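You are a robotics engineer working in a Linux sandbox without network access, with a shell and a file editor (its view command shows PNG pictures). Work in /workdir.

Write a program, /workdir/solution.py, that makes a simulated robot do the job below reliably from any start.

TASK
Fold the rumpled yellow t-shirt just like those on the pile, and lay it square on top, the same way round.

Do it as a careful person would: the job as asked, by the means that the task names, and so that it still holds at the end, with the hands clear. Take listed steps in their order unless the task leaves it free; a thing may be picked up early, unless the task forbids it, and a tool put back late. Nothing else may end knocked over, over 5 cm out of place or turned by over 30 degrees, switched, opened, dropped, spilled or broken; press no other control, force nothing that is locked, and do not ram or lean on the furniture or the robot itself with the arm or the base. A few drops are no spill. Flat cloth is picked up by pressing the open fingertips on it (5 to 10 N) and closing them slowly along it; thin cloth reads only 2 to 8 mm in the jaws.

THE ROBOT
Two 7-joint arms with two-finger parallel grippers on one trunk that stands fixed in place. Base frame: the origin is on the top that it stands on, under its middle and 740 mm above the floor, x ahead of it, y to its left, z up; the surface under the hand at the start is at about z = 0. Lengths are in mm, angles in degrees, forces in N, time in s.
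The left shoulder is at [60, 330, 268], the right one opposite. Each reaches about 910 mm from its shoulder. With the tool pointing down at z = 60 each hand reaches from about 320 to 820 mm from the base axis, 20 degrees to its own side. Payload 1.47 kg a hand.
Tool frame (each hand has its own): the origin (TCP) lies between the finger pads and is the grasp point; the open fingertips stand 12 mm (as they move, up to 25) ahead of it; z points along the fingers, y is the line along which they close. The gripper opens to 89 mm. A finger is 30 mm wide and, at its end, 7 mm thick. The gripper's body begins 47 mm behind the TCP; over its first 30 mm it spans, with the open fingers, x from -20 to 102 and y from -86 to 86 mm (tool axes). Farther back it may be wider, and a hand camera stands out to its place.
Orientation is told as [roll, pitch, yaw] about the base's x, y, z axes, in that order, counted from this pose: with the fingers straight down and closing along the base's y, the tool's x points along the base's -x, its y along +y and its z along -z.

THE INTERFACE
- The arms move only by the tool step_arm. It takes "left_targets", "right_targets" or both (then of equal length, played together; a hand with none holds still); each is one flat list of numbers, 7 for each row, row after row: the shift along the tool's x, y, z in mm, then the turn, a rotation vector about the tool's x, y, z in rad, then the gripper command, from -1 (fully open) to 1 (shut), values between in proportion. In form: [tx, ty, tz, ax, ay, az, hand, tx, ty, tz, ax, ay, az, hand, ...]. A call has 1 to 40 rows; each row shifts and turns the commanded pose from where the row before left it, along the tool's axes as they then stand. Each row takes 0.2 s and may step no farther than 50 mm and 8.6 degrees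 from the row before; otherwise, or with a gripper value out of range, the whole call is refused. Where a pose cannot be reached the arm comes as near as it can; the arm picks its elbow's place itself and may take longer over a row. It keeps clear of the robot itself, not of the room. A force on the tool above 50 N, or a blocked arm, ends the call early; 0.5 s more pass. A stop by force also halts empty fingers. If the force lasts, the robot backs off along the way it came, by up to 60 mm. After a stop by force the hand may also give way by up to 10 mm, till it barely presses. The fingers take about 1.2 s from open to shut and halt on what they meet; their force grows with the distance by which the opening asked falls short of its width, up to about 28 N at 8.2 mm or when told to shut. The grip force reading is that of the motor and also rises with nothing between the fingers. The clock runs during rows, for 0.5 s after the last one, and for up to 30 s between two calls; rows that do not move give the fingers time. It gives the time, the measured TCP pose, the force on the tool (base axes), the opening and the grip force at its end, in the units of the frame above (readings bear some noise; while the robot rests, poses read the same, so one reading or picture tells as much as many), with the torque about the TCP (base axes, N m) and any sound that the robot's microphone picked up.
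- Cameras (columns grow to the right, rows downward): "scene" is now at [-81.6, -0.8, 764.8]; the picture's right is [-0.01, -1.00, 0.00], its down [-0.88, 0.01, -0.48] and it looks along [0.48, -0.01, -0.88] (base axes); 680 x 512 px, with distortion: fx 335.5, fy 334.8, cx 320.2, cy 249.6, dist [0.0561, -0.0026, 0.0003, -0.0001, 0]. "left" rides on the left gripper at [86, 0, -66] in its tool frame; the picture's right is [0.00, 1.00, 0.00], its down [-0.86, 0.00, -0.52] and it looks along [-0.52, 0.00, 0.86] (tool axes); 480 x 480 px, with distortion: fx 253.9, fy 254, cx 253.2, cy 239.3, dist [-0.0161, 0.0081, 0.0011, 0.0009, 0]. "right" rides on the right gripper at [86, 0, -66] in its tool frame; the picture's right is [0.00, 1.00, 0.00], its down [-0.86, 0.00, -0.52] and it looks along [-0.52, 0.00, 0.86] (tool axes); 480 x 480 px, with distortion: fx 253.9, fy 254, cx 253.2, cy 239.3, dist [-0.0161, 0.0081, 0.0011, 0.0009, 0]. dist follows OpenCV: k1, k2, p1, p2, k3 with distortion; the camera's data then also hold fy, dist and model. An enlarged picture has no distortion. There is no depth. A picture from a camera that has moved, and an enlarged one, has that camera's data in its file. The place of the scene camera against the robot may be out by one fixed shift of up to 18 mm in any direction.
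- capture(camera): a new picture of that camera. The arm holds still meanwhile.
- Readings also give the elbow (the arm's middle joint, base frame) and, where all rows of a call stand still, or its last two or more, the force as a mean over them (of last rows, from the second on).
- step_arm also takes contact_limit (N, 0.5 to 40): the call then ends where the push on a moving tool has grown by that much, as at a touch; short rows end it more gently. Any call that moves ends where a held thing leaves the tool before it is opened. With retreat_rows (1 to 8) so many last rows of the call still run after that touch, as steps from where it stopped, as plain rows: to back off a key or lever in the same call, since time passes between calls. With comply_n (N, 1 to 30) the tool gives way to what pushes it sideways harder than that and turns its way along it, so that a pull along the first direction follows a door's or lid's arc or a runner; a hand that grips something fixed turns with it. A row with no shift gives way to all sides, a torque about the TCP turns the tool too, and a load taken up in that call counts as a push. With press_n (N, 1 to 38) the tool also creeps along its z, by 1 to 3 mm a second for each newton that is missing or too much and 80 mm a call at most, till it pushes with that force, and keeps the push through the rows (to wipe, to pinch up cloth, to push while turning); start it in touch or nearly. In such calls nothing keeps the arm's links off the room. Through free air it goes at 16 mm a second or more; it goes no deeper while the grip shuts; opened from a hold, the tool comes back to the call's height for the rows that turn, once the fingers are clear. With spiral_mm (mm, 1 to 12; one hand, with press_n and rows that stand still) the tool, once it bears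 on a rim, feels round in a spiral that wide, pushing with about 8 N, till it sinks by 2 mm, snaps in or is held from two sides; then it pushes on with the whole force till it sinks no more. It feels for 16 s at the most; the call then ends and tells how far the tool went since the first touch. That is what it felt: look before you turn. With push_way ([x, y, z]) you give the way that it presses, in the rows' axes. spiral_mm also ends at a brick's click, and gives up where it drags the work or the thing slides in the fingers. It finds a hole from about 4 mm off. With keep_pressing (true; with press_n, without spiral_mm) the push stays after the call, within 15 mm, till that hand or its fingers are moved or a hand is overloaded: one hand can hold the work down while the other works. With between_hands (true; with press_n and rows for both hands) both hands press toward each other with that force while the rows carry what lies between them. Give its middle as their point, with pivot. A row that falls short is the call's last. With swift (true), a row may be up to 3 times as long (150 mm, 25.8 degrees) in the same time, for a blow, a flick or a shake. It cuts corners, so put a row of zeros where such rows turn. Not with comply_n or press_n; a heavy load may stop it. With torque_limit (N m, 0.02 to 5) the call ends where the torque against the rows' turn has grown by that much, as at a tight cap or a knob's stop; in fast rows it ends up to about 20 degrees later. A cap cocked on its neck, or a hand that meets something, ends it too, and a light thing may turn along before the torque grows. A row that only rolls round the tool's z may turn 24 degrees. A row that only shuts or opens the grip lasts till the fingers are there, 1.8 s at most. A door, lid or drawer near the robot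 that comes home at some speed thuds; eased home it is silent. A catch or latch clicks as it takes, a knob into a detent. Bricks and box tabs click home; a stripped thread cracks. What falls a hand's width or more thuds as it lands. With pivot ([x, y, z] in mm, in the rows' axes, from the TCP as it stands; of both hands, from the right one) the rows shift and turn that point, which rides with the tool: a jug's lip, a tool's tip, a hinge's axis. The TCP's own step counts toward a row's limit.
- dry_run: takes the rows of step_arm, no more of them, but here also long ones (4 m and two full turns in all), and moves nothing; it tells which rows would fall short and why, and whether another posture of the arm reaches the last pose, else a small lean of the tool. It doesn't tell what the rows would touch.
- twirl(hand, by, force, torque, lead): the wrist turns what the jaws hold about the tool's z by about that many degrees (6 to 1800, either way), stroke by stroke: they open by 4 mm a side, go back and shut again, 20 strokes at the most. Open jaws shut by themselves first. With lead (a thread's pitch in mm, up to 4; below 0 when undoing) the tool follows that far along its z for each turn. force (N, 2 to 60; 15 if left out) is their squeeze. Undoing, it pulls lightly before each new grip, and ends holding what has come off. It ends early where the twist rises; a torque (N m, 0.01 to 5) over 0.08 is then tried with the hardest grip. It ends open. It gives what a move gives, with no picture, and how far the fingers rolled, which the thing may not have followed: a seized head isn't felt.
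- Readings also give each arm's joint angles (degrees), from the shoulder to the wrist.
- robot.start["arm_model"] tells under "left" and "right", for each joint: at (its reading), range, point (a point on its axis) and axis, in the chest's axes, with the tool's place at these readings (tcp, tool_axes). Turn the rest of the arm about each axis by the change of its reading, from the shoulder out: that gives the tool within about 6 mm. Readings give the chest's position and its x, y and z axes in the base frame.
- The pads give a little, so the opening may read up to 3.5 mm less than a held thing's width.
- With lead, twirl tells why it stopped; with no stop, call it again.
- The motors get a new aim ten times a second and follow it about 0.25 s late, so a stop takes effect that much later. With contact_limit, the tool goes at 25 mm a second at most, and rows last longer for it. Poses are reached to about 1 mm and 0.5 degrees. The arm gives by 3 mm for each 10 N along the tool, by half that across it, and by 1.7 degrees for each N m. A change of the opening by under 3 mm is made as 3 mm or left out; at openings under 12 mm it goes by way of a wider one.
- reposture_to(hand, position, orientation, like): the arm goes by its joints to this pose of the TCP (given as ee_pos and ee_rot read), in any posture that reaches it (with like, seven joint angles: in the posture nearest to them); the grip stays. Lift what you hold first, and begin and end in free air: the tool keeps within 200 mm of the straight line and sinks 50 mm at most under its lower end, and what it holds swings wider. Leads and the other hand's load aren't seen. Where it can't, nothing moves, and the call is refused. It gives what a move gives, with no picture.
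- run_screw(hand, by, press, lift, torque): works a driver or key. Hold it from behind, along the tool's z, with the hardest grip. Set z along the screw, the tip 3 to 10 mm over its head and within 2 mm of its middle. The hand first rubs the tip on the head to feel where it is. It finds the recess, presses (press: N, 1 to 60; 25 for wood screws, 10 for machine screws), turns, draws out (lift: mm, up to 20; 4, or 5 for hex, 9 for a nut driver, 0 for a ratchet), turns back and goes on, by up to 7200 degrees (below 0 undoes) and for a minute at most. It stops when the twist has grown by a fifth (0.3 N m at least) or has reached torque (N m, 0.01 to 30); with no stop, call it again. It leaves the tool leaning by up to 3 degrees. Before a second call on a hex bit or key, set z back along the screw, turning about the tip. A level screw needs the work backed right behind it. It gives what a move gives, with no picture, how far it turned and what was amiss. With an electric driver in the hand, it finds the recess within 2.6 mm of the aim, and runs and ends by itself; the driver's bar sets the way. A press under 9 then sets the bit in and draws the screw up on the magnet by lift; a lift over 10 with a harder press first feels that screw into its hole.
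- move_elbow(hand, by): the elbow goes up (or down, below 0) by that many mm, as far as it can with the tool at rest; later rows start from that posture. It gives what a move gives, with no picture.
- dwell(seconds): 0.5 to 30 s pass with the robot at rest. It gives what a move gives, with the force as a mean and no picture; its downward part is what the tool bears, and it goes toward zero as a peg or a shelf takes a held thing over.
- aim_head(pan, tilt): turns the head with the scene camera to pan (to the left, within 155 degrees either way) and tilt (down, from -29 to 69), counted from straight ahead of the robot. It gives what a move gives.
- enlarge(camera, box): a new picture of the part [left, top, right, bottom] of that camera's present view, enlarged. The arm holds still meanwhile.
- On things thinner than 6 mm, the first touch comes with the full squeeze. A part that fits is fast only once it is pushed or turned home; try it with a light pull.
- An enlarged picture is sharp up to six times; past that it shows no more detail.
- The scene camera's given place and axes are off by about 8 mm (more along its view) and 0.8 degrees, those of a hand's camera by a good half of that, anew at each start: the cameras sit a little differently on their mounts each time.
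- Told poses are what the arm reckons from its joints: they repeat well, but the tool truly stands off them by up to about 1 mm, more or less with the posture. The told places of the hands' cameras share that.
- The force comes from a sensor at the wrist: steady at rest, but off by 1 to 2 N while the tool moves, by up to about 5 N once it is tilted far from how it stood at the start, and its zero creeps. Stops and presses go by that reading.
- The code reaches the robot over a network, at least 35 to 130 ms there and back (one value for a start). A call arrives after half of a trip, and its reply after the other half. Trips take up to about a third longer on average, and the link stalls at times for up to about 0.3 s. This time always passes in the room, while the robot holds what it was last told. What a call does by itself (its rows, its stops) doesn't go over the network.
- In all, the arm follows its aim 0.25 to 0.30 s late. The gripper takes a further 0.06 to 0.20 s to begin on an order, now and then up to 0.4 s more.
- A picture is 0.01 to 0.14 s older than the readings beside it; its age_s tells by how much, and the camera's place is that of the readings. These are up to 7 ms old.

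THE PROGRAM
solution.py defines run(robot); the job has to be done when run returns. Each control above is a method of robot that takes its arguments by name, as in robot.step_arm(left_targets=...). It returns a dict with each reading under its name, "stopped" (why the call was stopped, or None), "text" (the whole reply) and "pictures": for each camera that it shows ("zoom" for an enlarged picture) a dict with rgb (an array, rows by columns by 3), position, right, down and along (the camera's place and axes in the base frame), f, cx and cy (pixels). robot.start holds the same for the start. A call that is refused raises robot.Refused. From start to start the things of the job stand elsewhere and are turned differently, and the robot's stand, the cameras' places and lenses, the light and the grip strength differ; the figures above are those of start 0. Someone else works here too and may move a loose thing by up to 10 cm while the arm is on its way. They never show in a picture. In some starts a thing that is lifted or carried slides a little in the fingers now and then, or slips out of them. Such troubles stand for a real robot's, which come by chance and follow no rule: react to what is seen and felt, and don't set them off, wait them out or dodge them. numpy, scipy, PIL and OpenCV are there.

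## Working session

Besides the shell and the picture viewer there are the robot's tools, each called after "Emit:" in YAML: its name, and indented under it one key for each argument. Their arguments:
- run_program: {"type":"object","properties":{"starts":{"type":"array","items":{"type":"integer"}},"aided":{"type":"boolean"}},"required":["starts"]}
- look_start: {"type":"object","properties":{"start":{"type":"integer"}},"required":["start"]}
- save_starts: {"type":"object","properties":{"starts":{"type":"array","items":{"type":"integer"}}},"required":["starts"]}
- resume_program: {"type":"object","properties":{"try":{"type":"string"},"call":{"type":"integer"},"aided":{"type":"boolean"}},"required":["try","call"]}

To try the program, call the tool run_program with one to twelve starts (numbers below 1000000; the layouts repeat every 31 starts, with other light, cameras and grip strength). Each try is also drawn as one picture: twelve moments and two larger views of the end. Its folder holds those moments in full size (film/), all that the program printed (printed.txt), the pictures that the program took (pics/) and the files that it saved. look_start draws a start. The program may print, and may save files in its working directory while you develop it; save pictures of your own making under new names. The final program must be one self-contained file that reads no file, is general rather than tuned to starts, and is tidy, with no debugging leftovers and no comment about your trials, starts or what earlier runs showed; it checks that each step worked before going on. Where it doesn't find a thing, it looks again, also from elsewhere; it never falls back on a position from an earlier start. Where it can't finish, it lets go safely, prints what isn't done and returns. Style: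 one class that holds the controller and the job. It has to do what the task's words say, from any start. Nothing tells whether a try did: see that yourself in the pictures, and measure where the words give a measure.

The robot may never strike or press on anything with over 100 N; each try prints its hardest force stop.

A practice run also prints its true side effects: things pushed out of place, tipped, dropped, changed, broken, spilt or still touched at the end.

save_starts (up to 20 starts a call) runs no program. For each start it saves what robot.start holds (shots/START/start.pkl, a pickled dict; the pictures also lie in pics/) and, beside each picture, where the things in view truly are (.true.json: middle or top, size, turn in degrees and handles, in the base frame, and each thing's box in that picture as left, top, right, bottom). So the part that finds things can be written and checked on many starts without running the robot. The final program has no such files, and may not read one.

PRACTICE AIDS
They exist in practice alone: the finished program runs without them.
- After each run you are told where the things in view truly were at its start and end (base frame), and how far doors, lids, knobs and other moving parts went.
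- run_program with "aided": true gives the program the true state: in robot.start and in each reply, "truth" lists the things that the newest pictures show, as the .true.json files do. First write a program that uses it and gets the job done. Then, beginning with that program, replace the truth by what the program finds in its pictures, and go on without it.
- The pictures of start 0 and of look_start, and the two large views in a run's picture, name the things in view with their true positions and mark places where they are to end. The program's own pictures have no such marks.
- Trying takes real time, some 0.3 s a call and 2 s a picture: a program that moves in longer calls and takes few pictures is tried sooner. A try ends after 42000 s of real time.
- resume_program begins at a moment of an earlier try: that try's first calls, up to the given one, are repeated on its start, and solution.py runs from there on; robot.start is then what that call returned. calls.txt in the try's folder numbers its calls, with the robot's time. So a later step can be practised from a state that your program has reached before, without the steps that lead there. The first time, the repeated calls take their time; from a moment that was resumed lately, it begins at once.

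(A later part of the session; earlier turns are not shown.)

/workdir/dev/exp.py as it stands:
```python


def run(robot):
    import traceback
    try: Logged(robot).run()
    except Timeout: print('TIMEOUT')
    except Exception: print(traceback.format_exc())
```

View /tmp/a.png

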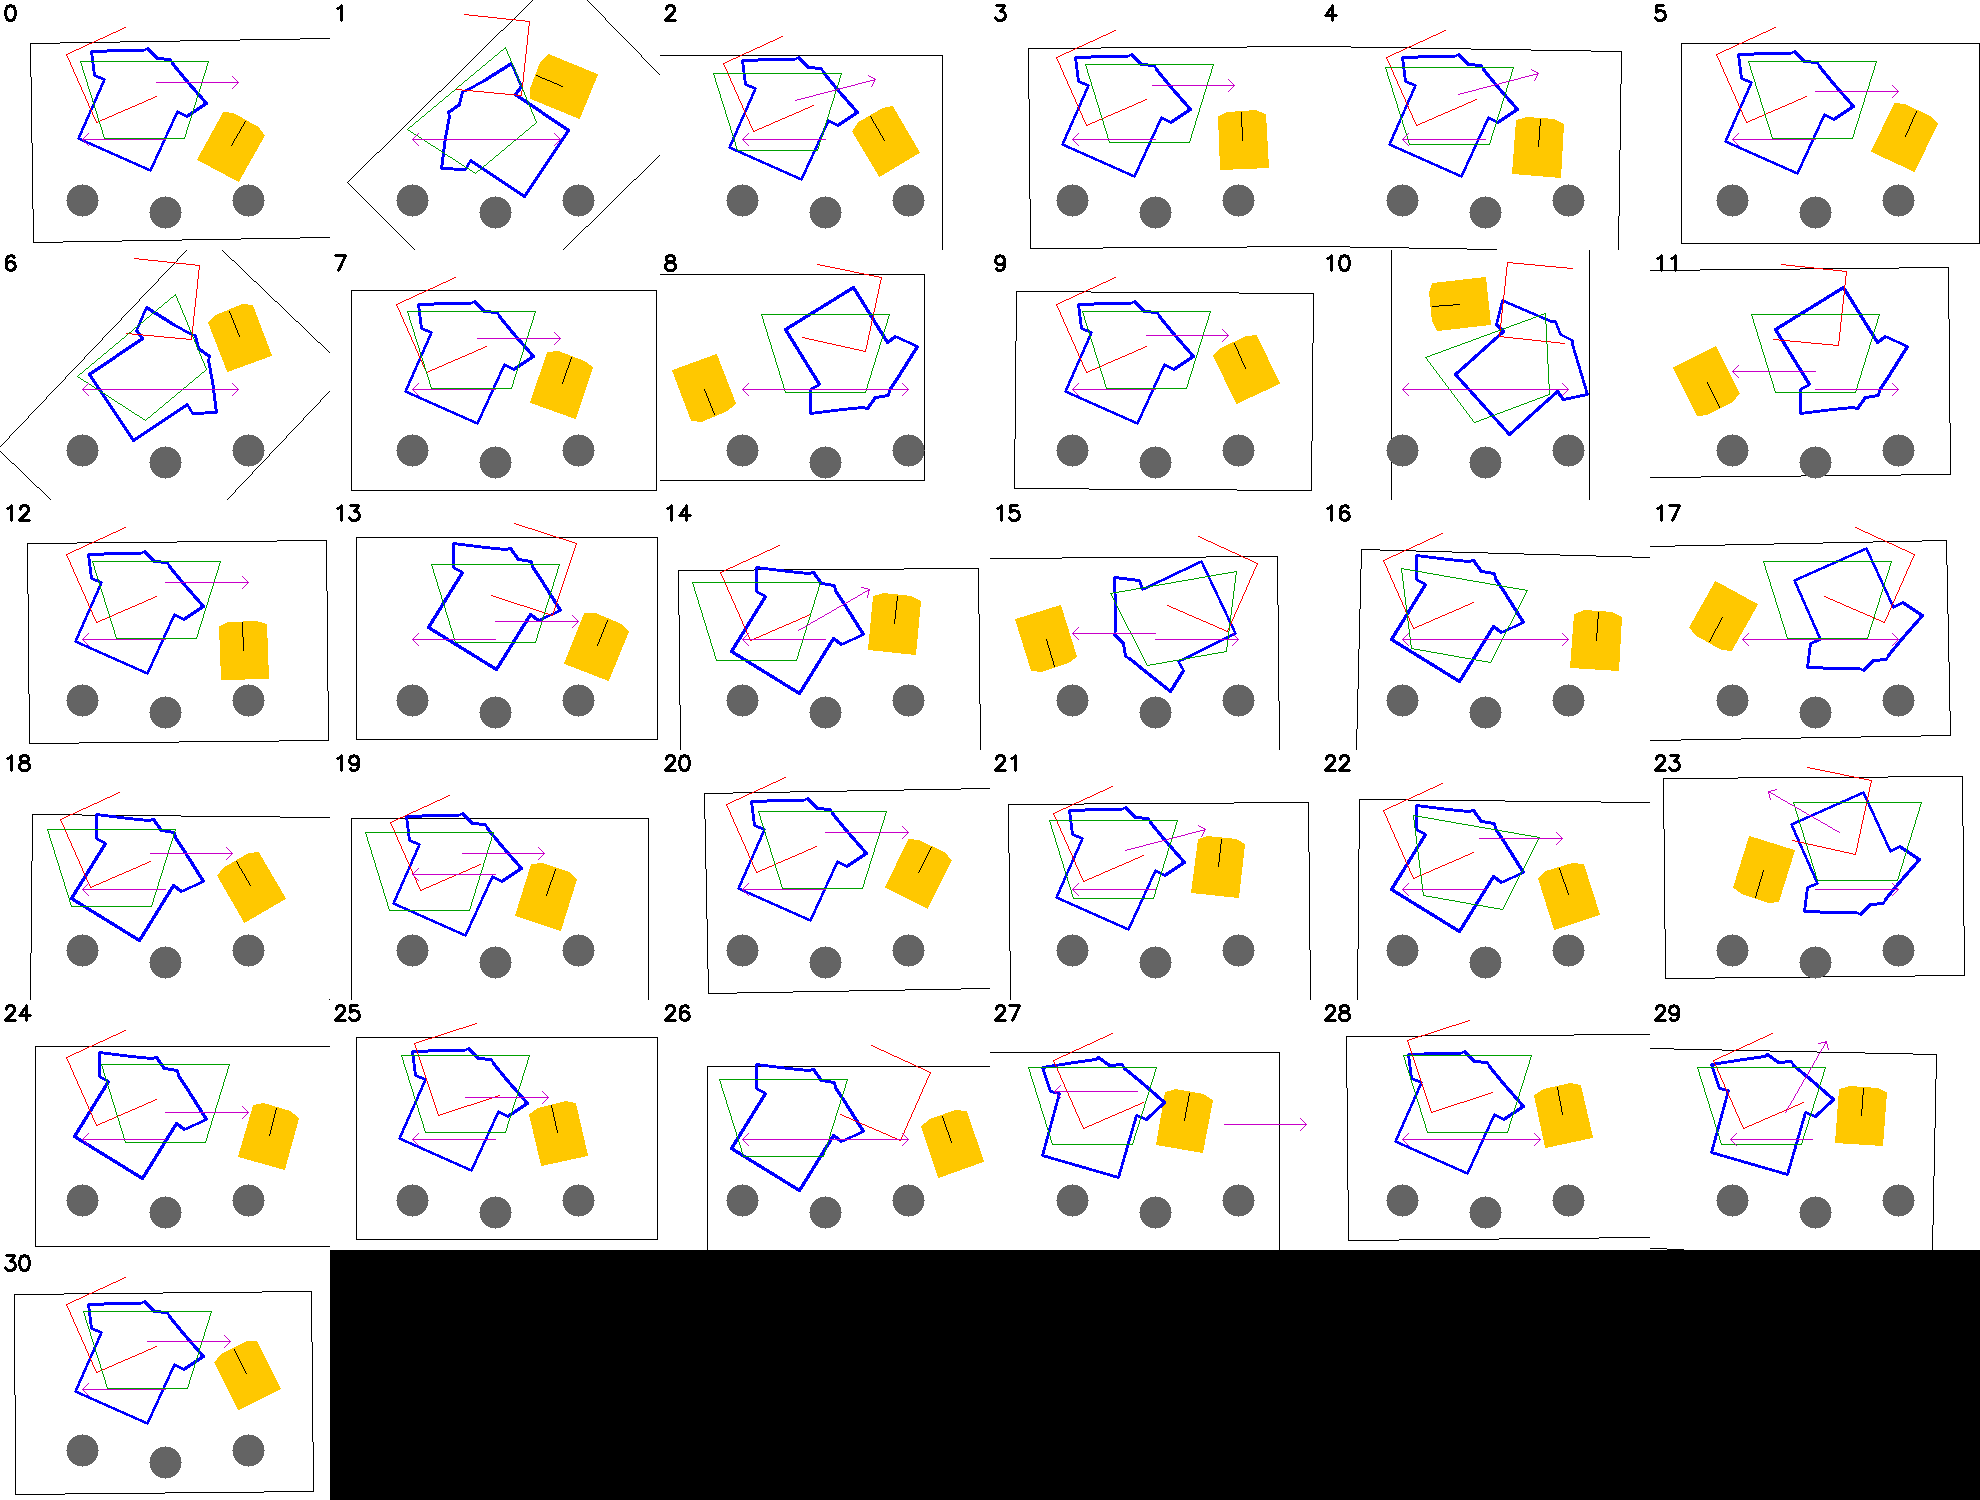

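```bash
cd /workdir/dev; ls -la; wc -l core.py job.py log.py exp.py; cat core.py
```

```text
total 320
drwxr-xr-x 2 agent agent  4096 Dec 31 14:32 .
drwxr-xr-x 7 agent agent  4096 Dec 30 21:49 ..
-rw-r--r-- 1 agent agent  2957 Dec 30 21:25 base.py
-rw-r--r-- 1 agent agent   505 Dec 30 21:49 col.py
-rw-r--r-- 1 agent agent 32076 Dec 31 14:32 core.py
-rw-r--r-- 1 agent agent 27893 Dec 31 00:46 core_v1.py
-rw-r--r-- 1 agent agent 30554 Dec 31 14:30 core_v2.py
-rw-r--r-- 1 agent agent   367 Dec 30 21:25 e1.py
-rw-r--r-- 1 agent agent  2258 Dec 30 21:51 e2.py
-rw-r--r-- 1 agent agent  1688 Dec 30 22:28 e3.py
-rw-r--r-- 1 agent agent  5069 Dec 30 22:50 e4.py
-rw-r--r-- 1 agent agent   189 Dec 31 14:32 ed.py
-rw-r--r-- 1 agent agent   157 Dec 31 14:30 exp.py
-rw-r--r-- 1 agent agent   849 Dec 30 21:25 geo.py
-rw-r--r-- 1 agent agent   272 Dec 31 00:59 half.npy
-rw-r--r-- 1 agent agent 33966 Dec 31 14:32 job.py
-rw-r--r-- 1 agent agent 30291 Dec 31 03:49 job_v1.py
-rw-r--r-- 1 agent agent  1946 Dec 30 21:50 kin.py
-rw-r--r-- 1 agent agent  7082 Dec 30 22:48 layouts.pkl
-rw-r--r-- 1 agent agent   778 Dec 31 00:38 ld.py
-rw-r--r-- 1 agent agent  1780 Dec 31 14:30 log.py
-rw-r--r-- 1 agent agent   634 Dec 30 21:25 maps.py
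-rw-r--r-- 1 agent agent  1235 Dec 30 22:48 mklay.py
-rw-r--r-- 1 agent agent  1162 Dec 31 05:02 mkres.py
-rw-r--r-- 1 agent agent 12039 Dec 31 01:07 mock.py
-rw-r--r-- 1 agent agent  1633 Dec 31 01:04 mock2.py
-rw-r--r-- 1 agent agent   705 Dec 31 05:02 mockres.py
-rw-r--r-- 1 agent agent   753 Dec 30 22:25 mont.py
-rw-r--r-- 1 agent agent  1727 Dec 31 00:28 p1.py
-rw-r--r-- 1 agent agent   378 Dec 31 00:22 pics.py
-rw-r--r-- 1 agent agent   384 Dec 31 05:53 show.py
-rw-r--r-- 1 agent agent  1141 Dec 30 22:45 t1.py
-rw-r--r-- 1 agent agent   953 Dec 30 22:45 t2.py
-rw-r--r-- 1 agent agent   939 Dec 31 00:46 t3.py
-rw-r--r-- 1 agent agent  2210 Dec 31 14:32 t4.py
-rw-r--r-- 1 agent agent  1241 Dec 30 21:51 vis.py
-rw-r--r-- 1 agent agent  1848 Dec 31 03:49 x1.py
-rw-r--r-- 1 agent agent  4825 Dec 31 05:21 x2.py
-rw-r--r-- 1 agent agent  3171 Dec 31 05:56 x3.py
  613 core.py
  597 job.py
   29 log.py
    7 exp.py
 1246 total
"""Spread out a rumpled t-shirt, fold it like those on the pile and lay it on top."""
import itertools

import cv2
import numpy as np
from scipy import ndimage, optimize
from scipy.spatial.transform import Rotation

HANDS = ("left", "right")
OTHER = {"left": "right", "right": "left"}
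SIDE = {"left": 1, "right": -1}
SHOULDER = {"left": np.array([60.0, 330.0]), "right": np.array([60.0, -330.0])}
SHOULDER_Z = 268.0
OPEN = 88.8                 # widest opening of the jaws
TIP = 24.5                  # how far nearly shut fingertips stand ahead of the TCP
TWIST = 150.0               # how far a wrist may be wound either way
CELL = 2.0                  # size of a cell in the plan views of the table
PLAN_CORNER = np.array([-100.0, -800.0])
PLAN_SHAPE = (550, 800)
HEAD_TILT = 52.0
PINCH = 50.0                # opening at which the fingertips are set on cloth
DRAW = 330.0                # how far one hand drags the shirt to lay its lower end out
SWAP_RUN = 330.0            # how far the hem is dragged when it is only put down
ATTEMPTS = 5

# The flat shirt, as (from the hem towards the collar, to the left of its middle line).
SHIRT_SIDE = np.array([[0, 159], [258, 160], [255, 200], [338, 253], [392, 138], [427, 62], [440, 50]], float)
SHIRT = np.vstack([SHIRT_SIDE, [[421, 0]], SHIRT_SIDE[::-1] * [1, -1]])
CORNERS = [(kind, SHIRT_SIDE[i] * [1, side], direction * side) for side in (1, -1)
           for kind, i, direction in (("hem", 0, 135), ("sleeve", 3, 73), ("cuff", 2, 153))]
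SHIRT_DROP = 450.0          # how far it hangs under the hands when held by its hem
DAISY = np.array([290.0, 0.0])
SIDE_CREASE = 86.0          # from the middle line to where a side is pinched
CREASE_ENDS = (14.0, 392.0)
CROSS_CREASE = 232.0        # from the collar's tips to the last crease
CROSS_GRIP = 38.0           # how far inside the folded sides that crease is pinched

# A folded shirt: its whole size, that of its flat top, and where the daisy is on it.
PILE_SIZE = (229.0, 189.0)
FOLDED_SIZE = (216.0, 175.0)
DAISY_OFFSET = 46.0
PILE_TOP = 55.0
FOLDED_OUTLINE = np.array([[-0.5, -0.5], [0.43, -0.5], [0.5, -0.3], [0.5, 0.3], [0.43, 0.5], [-0.5, 0.5]])


def unit(degrees):
    a = np.radians(degrees)
    return np.stack([np.cos(a), np.sin(a)], -1)


def bearing(v):
    v = np.asarray(v, float)
    return np.degrees(np.arctan2(v[..., 1], v[..., 0]))


def wrap(degrees):
    return (degrees + 180.0) % 360.0 - 180.0


def length(v):
    return np.linalg.norm(v, axis=-1)


def at_height(points, z):
    points = np.asarray(points, float)
    return np.concatenate([points, np.broadcast_to(z, points.shape[:-1])[..., None]], -1)


def placed(points, origin, direction):
    """Points given as (ahead, to the left) in a frame at origin that faces direction."""
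    points = np.asarray(points, float)
    return origin + points[..., :1] * unit(direction) + points[..., 1:] * unit(direction + 90)


def local(points, origin, direction):
    """The reverse of placed."""
    return placed(np.asarray(points, float) - origin, 0, -direction)


def rim_points(polygon, spacing):
    """Evenly spaced points along a clockwise polygon, and the outward direction at each."""
    sides = np.roll(polygon, -1, 0) - polygon
    ends = np.cumsum(length(sides))
    way = np.arange(spacing / 2, ends[-1], spacing)
    side = np.searchsorted(ends, way)
    return polygon[side] + sides[side] * (1 - (ends[side] - way) / length(sides)[side])[:, None], bearing(sides)[side] + 90


def cover(polygon):
    """Points that leave no large part of a polygon out."""
    polygon = np.asarray(polygon, float)
    rim = np.vstack([polygon, rim_points(polygon, 80)[0]])
    return np.vstack([rim, 0.4 * rim[::3] + 0.6 * rim.mean(0)])


class GiveUp(Exception):
    """The job cannot go on."""


class Lost(Exception):
    """A step did not work; the shirt has to be taken up afresh."""


class ShirtFolder:
    def __init__(self, robot):
        self.robot = robot
        self.reading = robot.start
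        self.pose = {}
        self.command = {}
        self.camera_error = np.zeros(6)
        self.scene = robot.start["pictures"]["scene"]
        cells = np.stack(np.indices(PLAN_SHAPE), -1)
        self.grid = PLAN_CORNER + CELL * cells
        self.table = None
        self.pile = None
        self.outward = {}
        self.room = self.clear = None
        self.ease, self.aloft = {}, {}
        self.from_pile = None
        self.stage = None
        self.wood = None
        self.way = 1

    def note(self, *words):
        pass

    # ------------------------------------------------------------------ arms
    # A pose is [x, y, z, heading, lean x, lean y, opening]. The heading is the
    # side that the hand's camera is on, the jaws close across it, and the lean
    # is how far the fingers point away from straight down.

    @staticmethod
    def reach_lean(hand, poses):
        """The lean along the arm that has to be added so that the wrist is neither too far nor too near."""
        offset = poses[..., :2] - SHOULDER[hand]
        radius = length(offset)
        along = offset / radius[..., None]
        angles = np.arange(-60.0, 80.0, 0.25)
        sine, cosine = np.sin(np.radians(angles)), np.cos(np.radians(angles))
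        out = radius[..., None] - 247 * sine - 76 * cosine
        wrist = np.hypot(out, poses[..., 2:3] - SHOULDER_Z + 247 * cosine - 76 * sine)
        least = angles[np.argmin(np.maximum(wrist, 628), -1)]
        most = np.clip(np.minimum(0.45 * (radius - 195), 0.28 * (radius - 195)), -35, 90)
        asked = (poses[..., 4:6] * along).sum(-1)
        return along * (np.clip(asked, least, most) - asked)[..., None]

    def attitude(self, hand, poses):
        lean = np.radians(poses[:, 4:6] + self.reach_lean(hand, poses))
        tilt = Rotation.from_rotvec(np.c_[lean[:, 1], -lean[:, 0], np.zeros(len(lean))])
        return tilt * Rotation.from_euler("z", poses[:, 3], degrees=True) * Rotation.from_euler("x", np.pi)

    def measured(self, hand):
        turn = Rotation.from_euler("xyz", self.reading[hand + "_ee_rot"], degrees=True)
        return np.array(self.reading[hand + "_ee_pos"], float), turn * Rotation.from_euler("y", np.pi)

    def adopt(self, hand):
        """Take the measured pose for the commanded one."""
        position, turn = self.measured(hand)
        fingers = turn.apply([0, 0, 1])
        lean = unit(bearing(fingers)) * np.degrees(np.arccos(np.clip(-fingers[2], -1, 1)))
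        upright = Rotation.from_rotvec(np.radians([-lean[1], lean[0], 0])) * turn
        arm = bearing(position[:2] - SHOULDER[hand])
        guess = self.pose[hand][3] if hand in self.pose else arm + SIDE[hand] * self.reading[hand + "_joint angles"][6]
        heading = guess + wrap(bearing(upright.apply([1, 0, 0])) - guess)
        last = self.pose.get(hand, np.r_[position, heading, lean, OPEN])
        added = self.reach_lean(hand, np.r_[position, last[3:]])
        self.pose[hand] = np.r_[position, heading, lean - added, last[6]]
        self.command[hand] = position, turn

    def goal(self, hand, xy=None, z=None, heading=None, lean=None, opening=None, start=None):
        """The hand's present pose (or start) with some parts changed."""
        pose = np.array(self.pose[hand] if start is None else start)
        for part, value in ((np.s_[:2], xy), (2, z), (3, heading), (np.s_[4:6], lean), (6, opening)):
            if value is not None:
                pose[part] = value
        return pose

    def sample(self, paths, steps):
        """Cut paths of equally many poses into rows that step no farther than allowed."""
        rows = {hand: [] for hand in paths}
        for leg, step in enumerate(np.broadcast_to(steps, len(next(iter(paths.values()))))):
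            turn = np.radians(min(8.2 * max(step, 46) / 46, 24))
            share = np.linspace(0, 1, 41)[:, None]
            ends = {hand: (path[leg - 1] if leg else self.pose[hand], path[leg]) for hand, path in paths.items()}
            cost = np.full(40, 1e-6)
            for hand, (a, b) in ends.items():
                poses = a + share * (b - a)
                turns = self.attitude(hand, poses)
                cost = np.maximum(cost, length(np.diff(poses[:, :3], axis=0)) / step)
                cost = np.maximum(cost, (turns[:-1].inv() * turns[1:]).magnitude() / turn)
            total = np.r_[0, np.cumsum(cost)]
            count = int(np.ceil(total[-1] - 1e-3)) or 1
            share = np.interp(np.arange(1, count + 1) / count * total[-1], total, share[:, 0])[:, None]
            for hand, (a, b) in ends.items():
                rows[hand].extend(a + share * (b - a))
        return {hand: np.array(poses) for hand, poses in rows.items()}

    def targets(self, hand, poses):
        position, turn = self.command[hand]
        turns = Rotation.concatenate([turn, self.attitude(hand, poses)])
        back = turns[:-1].inv()
        shifts = back.apply(np.diff(np.vstack([position, poses[:, :3]]), axis=0))
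        grip = np.clip(1 - 2 * poses[:, 6] / OPEN, -1, 1)
        return np.c_[shifts, (back * turns[1:]).as_rotvec(), grip].ravel().tolist()

    def move(self, paths, steps=46, **options):
        """Move the hands through their poses, together. Returns why the move stopped, or None.

        The steps are the length of a row, for all legs of the paths or for each.
        """
        rows = self.sample({hand: np.atleast_2d(path) for hand, path in paths.items()}, steps)
        if np.max(steps) > 46:
            options["swift"] = True
        for first in range(0, len(next(iter(rows.values()))), 40):
            part = {hand: poses[first:first + 40] for hand, poses in rows.items()}
            self.reading = self.robot.step_arm(
                **{hand + "_targets": self.targets(hand, poses) for hand, poses in part.items()}, **options)
            stopped = self.reading["stopped"]
            for hand, poses in part.items():
                self.pose[hand] = poses[-1].copy()
                self.command[hand] = poses[-1, :3].copy(), self.attitude(hand, poses[-1:])[0]
                position, turn = self.measured(hand)
                miss = length(position - poses[-1, :3])
                twist = np.degrees((turn.inv() * self.command[hand][1]).magnitude())
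                pushed = length(self.force(hand)) > 4
                if stopped or "press_n" in options or miss > (12 if pushed else 2) or twist > 3:
                    self.adopt(hand)
            self.note("move", part, options)
            if stopped:
                return stopped
        return None

    def travel(self, paths, steps=46, tolerance=15):
        """A move that has to arrive."""
        ends = {hand: np.atleast_2d(path)[-1] for hand, path in paths.items()}
        stopped = self.move(paths, steps)
        if stopped or any(length(self.measured(hand)[0] - end[:3]) > tolerance for hand, end in ends.items()):
            raise Lost(stopped or "a hand did not get to its place")

    def force(self, hand):
        return np.array(self.reading[hand + "_wrist_force"], float)

    def holds(self, hand):
        return self.pose[hand][6] < 1 and self.reading[hand + "_gripper_width"] > 0.7

    def parked(self, hand):
        return np.array([370, 340 * SIDE[hand], 330, 0, 0, 0, 50.0])

    def set_posture(self, hand):
        """Bring the arm to its parking place with the elbow up and the wrist unwound."""
        try:
            self.reading = self.robot.reposture_to(hand=hand, position=self.parked(hand)[:3].tolist(),
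                                                   orientation=[0, 0, 180], like=[0, -31, 0, 129, 0, 82, 0])
        except self.robot.Refused as refusal:
            self.note("refused", refusal)
            self.adopt(hand)
            self.move({hand: self.parked(hand)})
        else:
            self.pose[hand] = self.goal(hand, opening=self.reading[hand + "_gripper_width"], start=self.parked(hand))
            self.adopt(hand)

    @staticmethod
    def twist(hand, pose):
        """How far the wrist is wound from its middle."""
        return pose[3] - bearing(pose[:2] - SHOULDER[hand])

    # --------------------------------------------------------------- cameras

    def project(self, picture, points, error=None):
        """Where points of the base frame show in a picture of the scene camera."""
        error = self.camera_error if error is None else error
        axes = np.array([picture["right"], picture["down"], picture["along"]], float)
        axes = axes @ Rotation.from_rotvec(error[3:]).as_matrix().T
        seen = (np.asarray(points, float) - picture["position"] - error[:3]) @ axes.T
        depth = np.maximum(seen[..., 2], 1.0)
        x, y = np.clip(seen[..., 0] / depth, -1.8, 1.8), np.clip(seen[..., 1] / depth, -1.8, 1.8)
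        if picture.get("dist") is not None:
            k1, k2, p1, p2, k3 = picture["dist"]
            r = x * x + y * y
< truncated lines 327-413 >
...   return position + TIP * frame[:, 2], self.project(picture, points[row + 24, column + 26])

    def calibrate(self):
        """Show the fingertips to the scene camera and correct its place and aim by them."""
        sights = []
        for x, y, z in ((420, 230, 150), (325, 125, 140), (430, 90, 130)):
            poses = {}
            for hand in HANDS:
                position = np.array([x, y * SIDE[hand], z], float)
                ray = position - self.scene["position"]
                ray /= length(ray)
                inward = np.r_[unit(-70 * SIDE[hand]), 0.0]
                fingers = inward - ray * (inward @ ray)
                fingers /= length(fingers)
                lean = unit(bearing(fingers)) * np.degrees(np.arccos(-fingers[2]))
                upright = Rotation.from_rotvec(np.radians([-lean[1], lean[0], 0]))
                heading = wrap(2 * bearing(upright.apply(np.cross(ray, fingers)))) / 2
                poses[hand] = np.r_[position, heading, lean, 0]
            self.move(poses, 110)
            picture = self.zoom([poses[hand][:3] + [d, d, 0] for hand in HANDS for d in (-90, 90)])
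            sights += [(picture, *sight) for hand in HANDS if (sight := self.find_fingertips(hand, picture))]
        if len(sights) < 2:
            raise GiveUp("the scene camera does not show the fingertips")
        spread = np.r_[10, 10, 12, np.radians([0.6, 0.6, 0.6])]

        def misfit(scaled):
            errors = [(self.project(picture, tip, scaled * spread) - pixel) * 800 / picture["f"]
                      for picture, tip, pixel in sights]
            return np.r_[np.ravel(errors), scaled]

        fit = optimize.least_squares(misfit, np.zeros(6), loss="soft_l1", f_scale=2)
        self.camera_error = fit.x * spread
        self.note("calibration", np.round(fit.fun, 1), np.round(self.camera_error, 3))

    # ---------------------------------------------------------------- seeing

    @staticmethod
    def hues(rgb):
        """How much redder than green and how much greener than blue each pixel is, and its brightness."""
        light = np.log(cv2.GaussianBlur(rgb.astype(np.float32), (0, 0), 0.7) + 4)
        return light[..., 0] - light[..., 1], light[..., 1] - light[..., 2], light.max(-1)

    def colours(self, rgb):
        """Masks of the yellow cloth and of the daisy's white petals and red middle."""
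        red, green, light = self.hues(rgb)
        wood_red, wood_green, wood_light = self.wood
        glare = np.maximum(light - 5.42, 0)
        red, green, light = red - wood_red, green - wood_green, light - wood_light
        yellow = (green - 0.5 * red > np.maximum(0.2 - 0.27 * light, 0.08) - glare) & (light > -1.7)
        white = (red + green < -0.3 * (wood_red + wood_green)) & (light > -0.6)
        heart = (red - green > 0.35) & (red > 0.12) & (light > -0.7)
        return yellow, white, heart

    def find_table(self, picture):
        """Learn the table top's colour and find the straight edges where it ends against the darker floor."""
        red, green, light = self.hues(self.plan_view(picture, 0))
        near = (length(self.grid - [300, 0]) < 260) & (green - 0.5 * red < 0.4) & (red > 0.05) & (light > 3.8)
        self.wood = np.array([np.median(layer[near]) for layer in (red, green, light)])
        red, green, light = (cv2.GaussianBlur(layer - mean, (0, 0), 1.5)
                             for layer, mean in zip((red, green, light), self.wood))
        wood = (np.abs(red - 0.5 * green) < 0.09) & (np.abs(green) < 0.2) & (light > -0.9)
        wood = cv2.morphologyEx(wood.astype(np.uint8), cv2.MORPH_OPEN, np.ones((7, 7), np.uint8))
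        floor = (red - 0.5 * green > 0.12) | (light < -1.0)
        rim = (cv2.dilate(wood, np.ones((3, 3), np.uint8)) > wood) & (ndimage.distance_transform_edt(~floor) < 5)
        smooth = cv2.GaussianBlur(wood.astype(np.float32), (0, 0), 3)
        outward = bearing(-np.stack(np.gradient(smooth), -1)[rim])
        points = self.grid[rim] - [250, 0]

        def edge(direction):
            offsets = points[np.abs(wrap(outward - direction)) < 15] @ unit(direction)
            counts = np.convolve(np.bincount((offsets[offsets > 150] / 3).astype(int), minlength=3), [1, 1, 1], "same")
            return counts.max(), 3 * np.argmax(counts) + 1.5

        turn = max(np.arange(0, 90, 0.5), key=lambda a: sum(edge(a + 90 * k)[0] for k in range(4)))
        self.table = np.full(PLAN_SHAPE, 500.0)
        for direction in turn + 90 * np.arange(4):
            support, offset = edge(direction)
            self.note("edge", direction, support, offset)
            if support * CELL > 120:
                self.table = np.minimum(self.table, offset - (self.grid - [250, 0]) @ unit(direction))
        if self.table.min() == 500:
            raise GiveUp("the table's edges are not in sight")

    def pile_outline(self, pile):
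        """The outline of the pile as the scene camera sees it against the level of its top."""
        x, y, direction, height = pile
        corners = placed(FOLDED_OUTLINE * FOLDED_SIZE, np.array([x, y]), direction)
        return self.hull(np.vstack([corners, self.shadow(at_height(corners, 8.0), height)]))

    def find_daisies(self, white, heart):
        labels, _ = ndimage.label(heart & (self.table > 0))
        found = []
        for label in np.flatnonzero(np.bincount(labels.ravel())[1:] * CELL ** 2 > 300) + 1:
            daisy = self.grid[labels == label].mean(0)
            if self.lookup(white, daisy + 30 * unit(np.arange(0, 360, 10))).mean() > 0.7:
                found.append(daisy)
        return found

    def find_pile(self, picture, height):
        """The pile as [x, y, direction of the collar, height], or None. Once known, it is sought near its place."""
        yellow, white, heart = self.colours(self.plan_view(picture, height))
        best, best_quality = None, 0.45
        for daisy in self.find_daisies(white, heart):
            if self.pile is not None and length(daisy - placed([-DAISY_OFFSET, 0], self.pile[:2], self.pile[2])) > 140:
                continue
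            cloth = cv2.GaussianBlur((yellow | (length(self.grid - daisy) < 56)).astype(np.float32), (0, 0), 1.2)

            def contrast(place, margin):
                outline = self.pile_outline(np.r_[place, height])
                rim, outward = rim_points(outline[::-1], 8)
                across = margin * unit(outward)
                step = self.lookup(cloth, rim - across) - self.lookup(cloth, rim + across)
                return step.mean() - 0.01 * length(placed([-DAISY_OFFSET, 0], place[:2], place[2]) - daisy)

            place = max((np.r_[daisy + DAISY_OFFSET * unit(a), a] for a in range(0, 360, 5)),
                        key=lambda guess: contrast(guess, 9))
            for margin in (7, 4):
                place = optimize.minimize(lambda guess: -contrast(guess, margin), place, method="Nelder-Mead", options={
                    "initial_simplex": place + np.vstack([np.zeros(3), np.diag([4, 4, 3])]),
                    "xatol": 0.4, "fatol": 0.002}).x
            quality = contrast(place, 10)
            self.note("pile", np.round(place, 1), round(quality, 2), "daisy", daisy.round())
            if quality > best_quality:
                best, best_quality = np.r_[place, height], quality
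        return best

    def arm_balls(self, hand, pose):
        """Balls [x, y, z, radius] that roughly fill the arm and hand at a pose, the elbow being up."""
        frame = self.attitude(hand, pose[None])[0].as_matrix()
        jaw = pose[6] / 2
        parts = np.array([[0, jaw, 5, 18], [0, -jaw, 5, 18], [0, jaw / 2 + 28, -45, 28], [0, -jaw / 2 - 28, -45, 28],
                          [0, 0, -80, 42], [0, 0, -130, 44], [0, 0, -185, 46], [0, 0, -247, 52],
                          [88, 0, -70, 24], [60, 0, -110, 16], [-50, 0, -120, 26]], float)
        parts[:, :3] = pose[:3] + parts[:, :3] @ frame.T
        shoulder = np.r_[SHOULDER[hand], SHOULDER_Z]
        along = np.r_[unit(bearing(parts[7, :2] - SHOULDER[hand])), 0]
        wrist = parts[7, :3] - 76 * np.cross(np.cross(frame[:, 2], along), frame[:, 2])
        span = np.clip(length(wrist - shoulder), 60, 648)
        rise = np.arctan2(wrist[2] - SHOULDER_Z, (wrist - shoulder) @ along)
        rise += np.arccos((298 ** 2 + span ** 2 - 351 ** 2) / (2 * 298 * span))
        elbow = shoulder + 298 * (np.cos(rise) * along + [0, 0, np.sin(rise)])
        links = [np.c_[np.linspace(a, b, 5), np.full(5, radius)] for a, b, radius in
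                 ((wrist, elbow, 56), (elbow, shoulder, 66), (shoulder, shoulder * [1, 1, 0], 72))]
        return np.vstack([parts, *links])

    def clearance(self, poses):
        """The least gap between the two arms, and between a hand's body and the camera's post or the pile."""
        left, right = (self.arm_balls(hand, poses.get(hand, self.pose[hand])) for hand in HANDS)
        gap = (length(left[:, None, :3] - right[:, :3]) - left[:, None, 3] - right[:, 3]).min()
        bodies = np.vstack([left[2:12], right[2:12]])
        from_post = length(bodies[:, :2] - [20, 0]) - 55
        from_pile = np.maximum(self.lookup(self.from_pile, bodies[:, :2]), bodies[:, 2] - self.pile[3])
        return min(gap, (np.minimum(from_post, from_pile) - bodies[:, 3]).min())

    def hidden(self, z=4.0):
        """The part of the level at height z that the arms hide from the scene camera."""
        mask = np.zeros(PLAN_SHAPE, np.uint8)
        eye = self.scene["position"][2]
        for hand in HANDS:
            balls = self.arm_balls(hand, self.pose[hand])
            for ball in balls[balls[:, 2] < eye - 150]:
                centre = self.shadow(ball[:3], z)
                slant = length(ball[:3] - self.scene["position"]) / (eye - ball[2])
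                radius = (ball[3] + 6) * (eye - z) / (eye - ball[2]) / CELL
                axes = int(radius * slant), int(radius)
                angle = 90 - bearing(centre - self.scene["position"][:2])
                cv2.ellipse(mask, tuple(int(c) for c in (centre - PLAN_CORNER)[::-1] / CELL), axes, angle, 0, 360, 1, -1)
        return mask > 0

    def pile_shadow(self, z, margin):
        outline = self.shadow(at_height(self.pile_outline(self.pile), self.pile[3]), z)
        return self.inside_by(self.fill(outline)) > -margin

    def see_shirt(self, picture):
        """Masks of the shirt on the table and of what shows of its daisy."""
        yellow, white, heart = self.colours(self.plan_view(picture))
        allowed = (self.table > -40) & ~self.pile_shadow(4.0, 10)
        yellow = self.despeckled(yellow & allowed)
        daisy = self.hugged((white | heart) & allowed & ~self.hidden(), yellow)
        cloth = cv2.morphologyEx((yellow | daisy).astype(np.uint8), cv2.MORPH_CLOSE, np.ones((5, 5), np.uint8)) > 0
        cloth = ndimage.binary_fill_holes(self.largest(cloth))
        return cloth, daisy & cloth

    def outline(self, mask):
        contours, _ = cv2.findContours(mask.astype(np.uint8), cv2.RETR_EXTERNAL, cv2.CHAIN_APPROX_NONE)
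        return PLAN_CORNER + CELL * max(contours, key=len)[:, 0, ::-1]

    def tips(self, mask, radius=44):
        """Corners that stick out of a mask, as (point, outward direction, angle), sharpest first."""
        reach = int(radius / CELL)
        offsets = np.indices((2 * reach + 1,) * 2) - reach
        disc = (np.hypot(*offsets) <= reach).astype(np.float32)
        layers = [cv2.filter2D(mask.astype(np.float32), -1, disc * k / disc.sum()) for k in (1, *offsets)]
        rim = self.outline(mask)
        share, *pull = (self.lookup(layer, rim) for layer in layers)
        found = []
        for i in np.argsort(share):
            if share[i] < 0.42 and all(length(rim[i] - tip[0]) > 50 for tip in found):
                found.append((rim[i], bearing([-pull[0][i], -pull[1][i]]), 360 * share[i]))
        return found

    def match_shirt(self, cloth, guesses, crease=None):
        """Lay the flat shirt's outline so that most of it runs along the cloth's edge.

        Past the crease, given as a point and the direction of the unseen side, the outline may
        leave the cloth. Returns [x, y, direction] of the hem's middle and the length matched.
        """
        depth, seen = self.inside_by(cloth), ~self.hidden() & ~self.pile_shadow(4.0, 14)
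        rim, outward = rim_points(SHIRT, 12)
        held = np.array([self.pose[hand][:2] for hand in HANDS if self.holds(hand)]).reshape(-1, 2)

        def score(frames):
            origin, direction = frames[..., None, :2], frames[..., None, 2]
            points, across = placed(rim, origin, direction), 6 * unit(outward + direction)
            inner, outer = self.lookup(depth, points - across), self.lookup(depth, points + across)
            off = (inner + outer) / 2
            along = np.clip(1.2 - np.abs(off) / 10, 0, 1) * (inner - outer > 9)
            missing = np.clip(-off / 10 - 0.8, 0, 1) * (0.4 if crease is None else
                                                        1.5 * ((points - crease[0]) @ unit(crease[1]) < -40))
            astray = length(local(held, origin, direction)[..., None, :] - rim).min(-1)
            return 12 * ((along - missing) * self.lookup(seen, points)).sum(-1) - 2 * np.maximum(astray - 50, 0).sum(-1)

        frames = np.array(guesses, float)
        frames = frames[np.argsort(-score(frames))[:10]]
        nudges = np.indices((3, 3, 3)).reshape(3, -1).T - 1
        for size in (8, 8, 4, 4, 2, 1):
            middles = placed([220, 0], frames[:, :2], frames[:, 2])[:, None] + size * nudges[:, :2]
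            directions = frames[:, 2:] + 0.25 * size * nudges[:, 2]
            trials = np.dstack([placed([-220, 0], middles, directions), directions])
            scores = score(trials)
            frames = trials[np.arange(len(frames)), scores.argmax(1)]
        return frames[scores.max(1).argmax()], scores.max()

    def see_hanging(self):
        """How far the shirt hangs under the hands, and whether its daisy faces the robot."""
        a, b = (self.pose[hand][:3] for hand in HANDS)
        along, heights = np.meshgrid(np.arange(-120, length(b - a) + 120, CELL), np.arange(a[2] + 70, -150, -CELL))
        points = at_height(a[:2] + along[..., None] * unit(bearing(b - a)), heights)
        picture = self.zoom(points[::10, ::10])
        yellow, white, heart = self.colours(self.resample(picture, points))
        yellow &= self.lookup(self.pile_shadow(0.0, 12), self.shadow(points, 0.0)) < 0.5
        cloth = self.largest(self.despeckled(yellow & (heights < a[2])))
        if cloth.sum() * CELL ** 2 < 8000:
            raise Lost("the shirt does not hang from the hands")
        middle = (np.abs(along - length(b - a) / 2) < 110) & (heights < a[2] - 40)
        daisy = self.hugged((white | heart) & middle, cloth)
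        self.note("hanging", round(length(b - a)), a[2] - heights[cloth].min(), daisy.sum() * CELL ** 2)
        return a[2] - heights[cloth].min(), daisy.sum() * CELL ** 2 > 900
```

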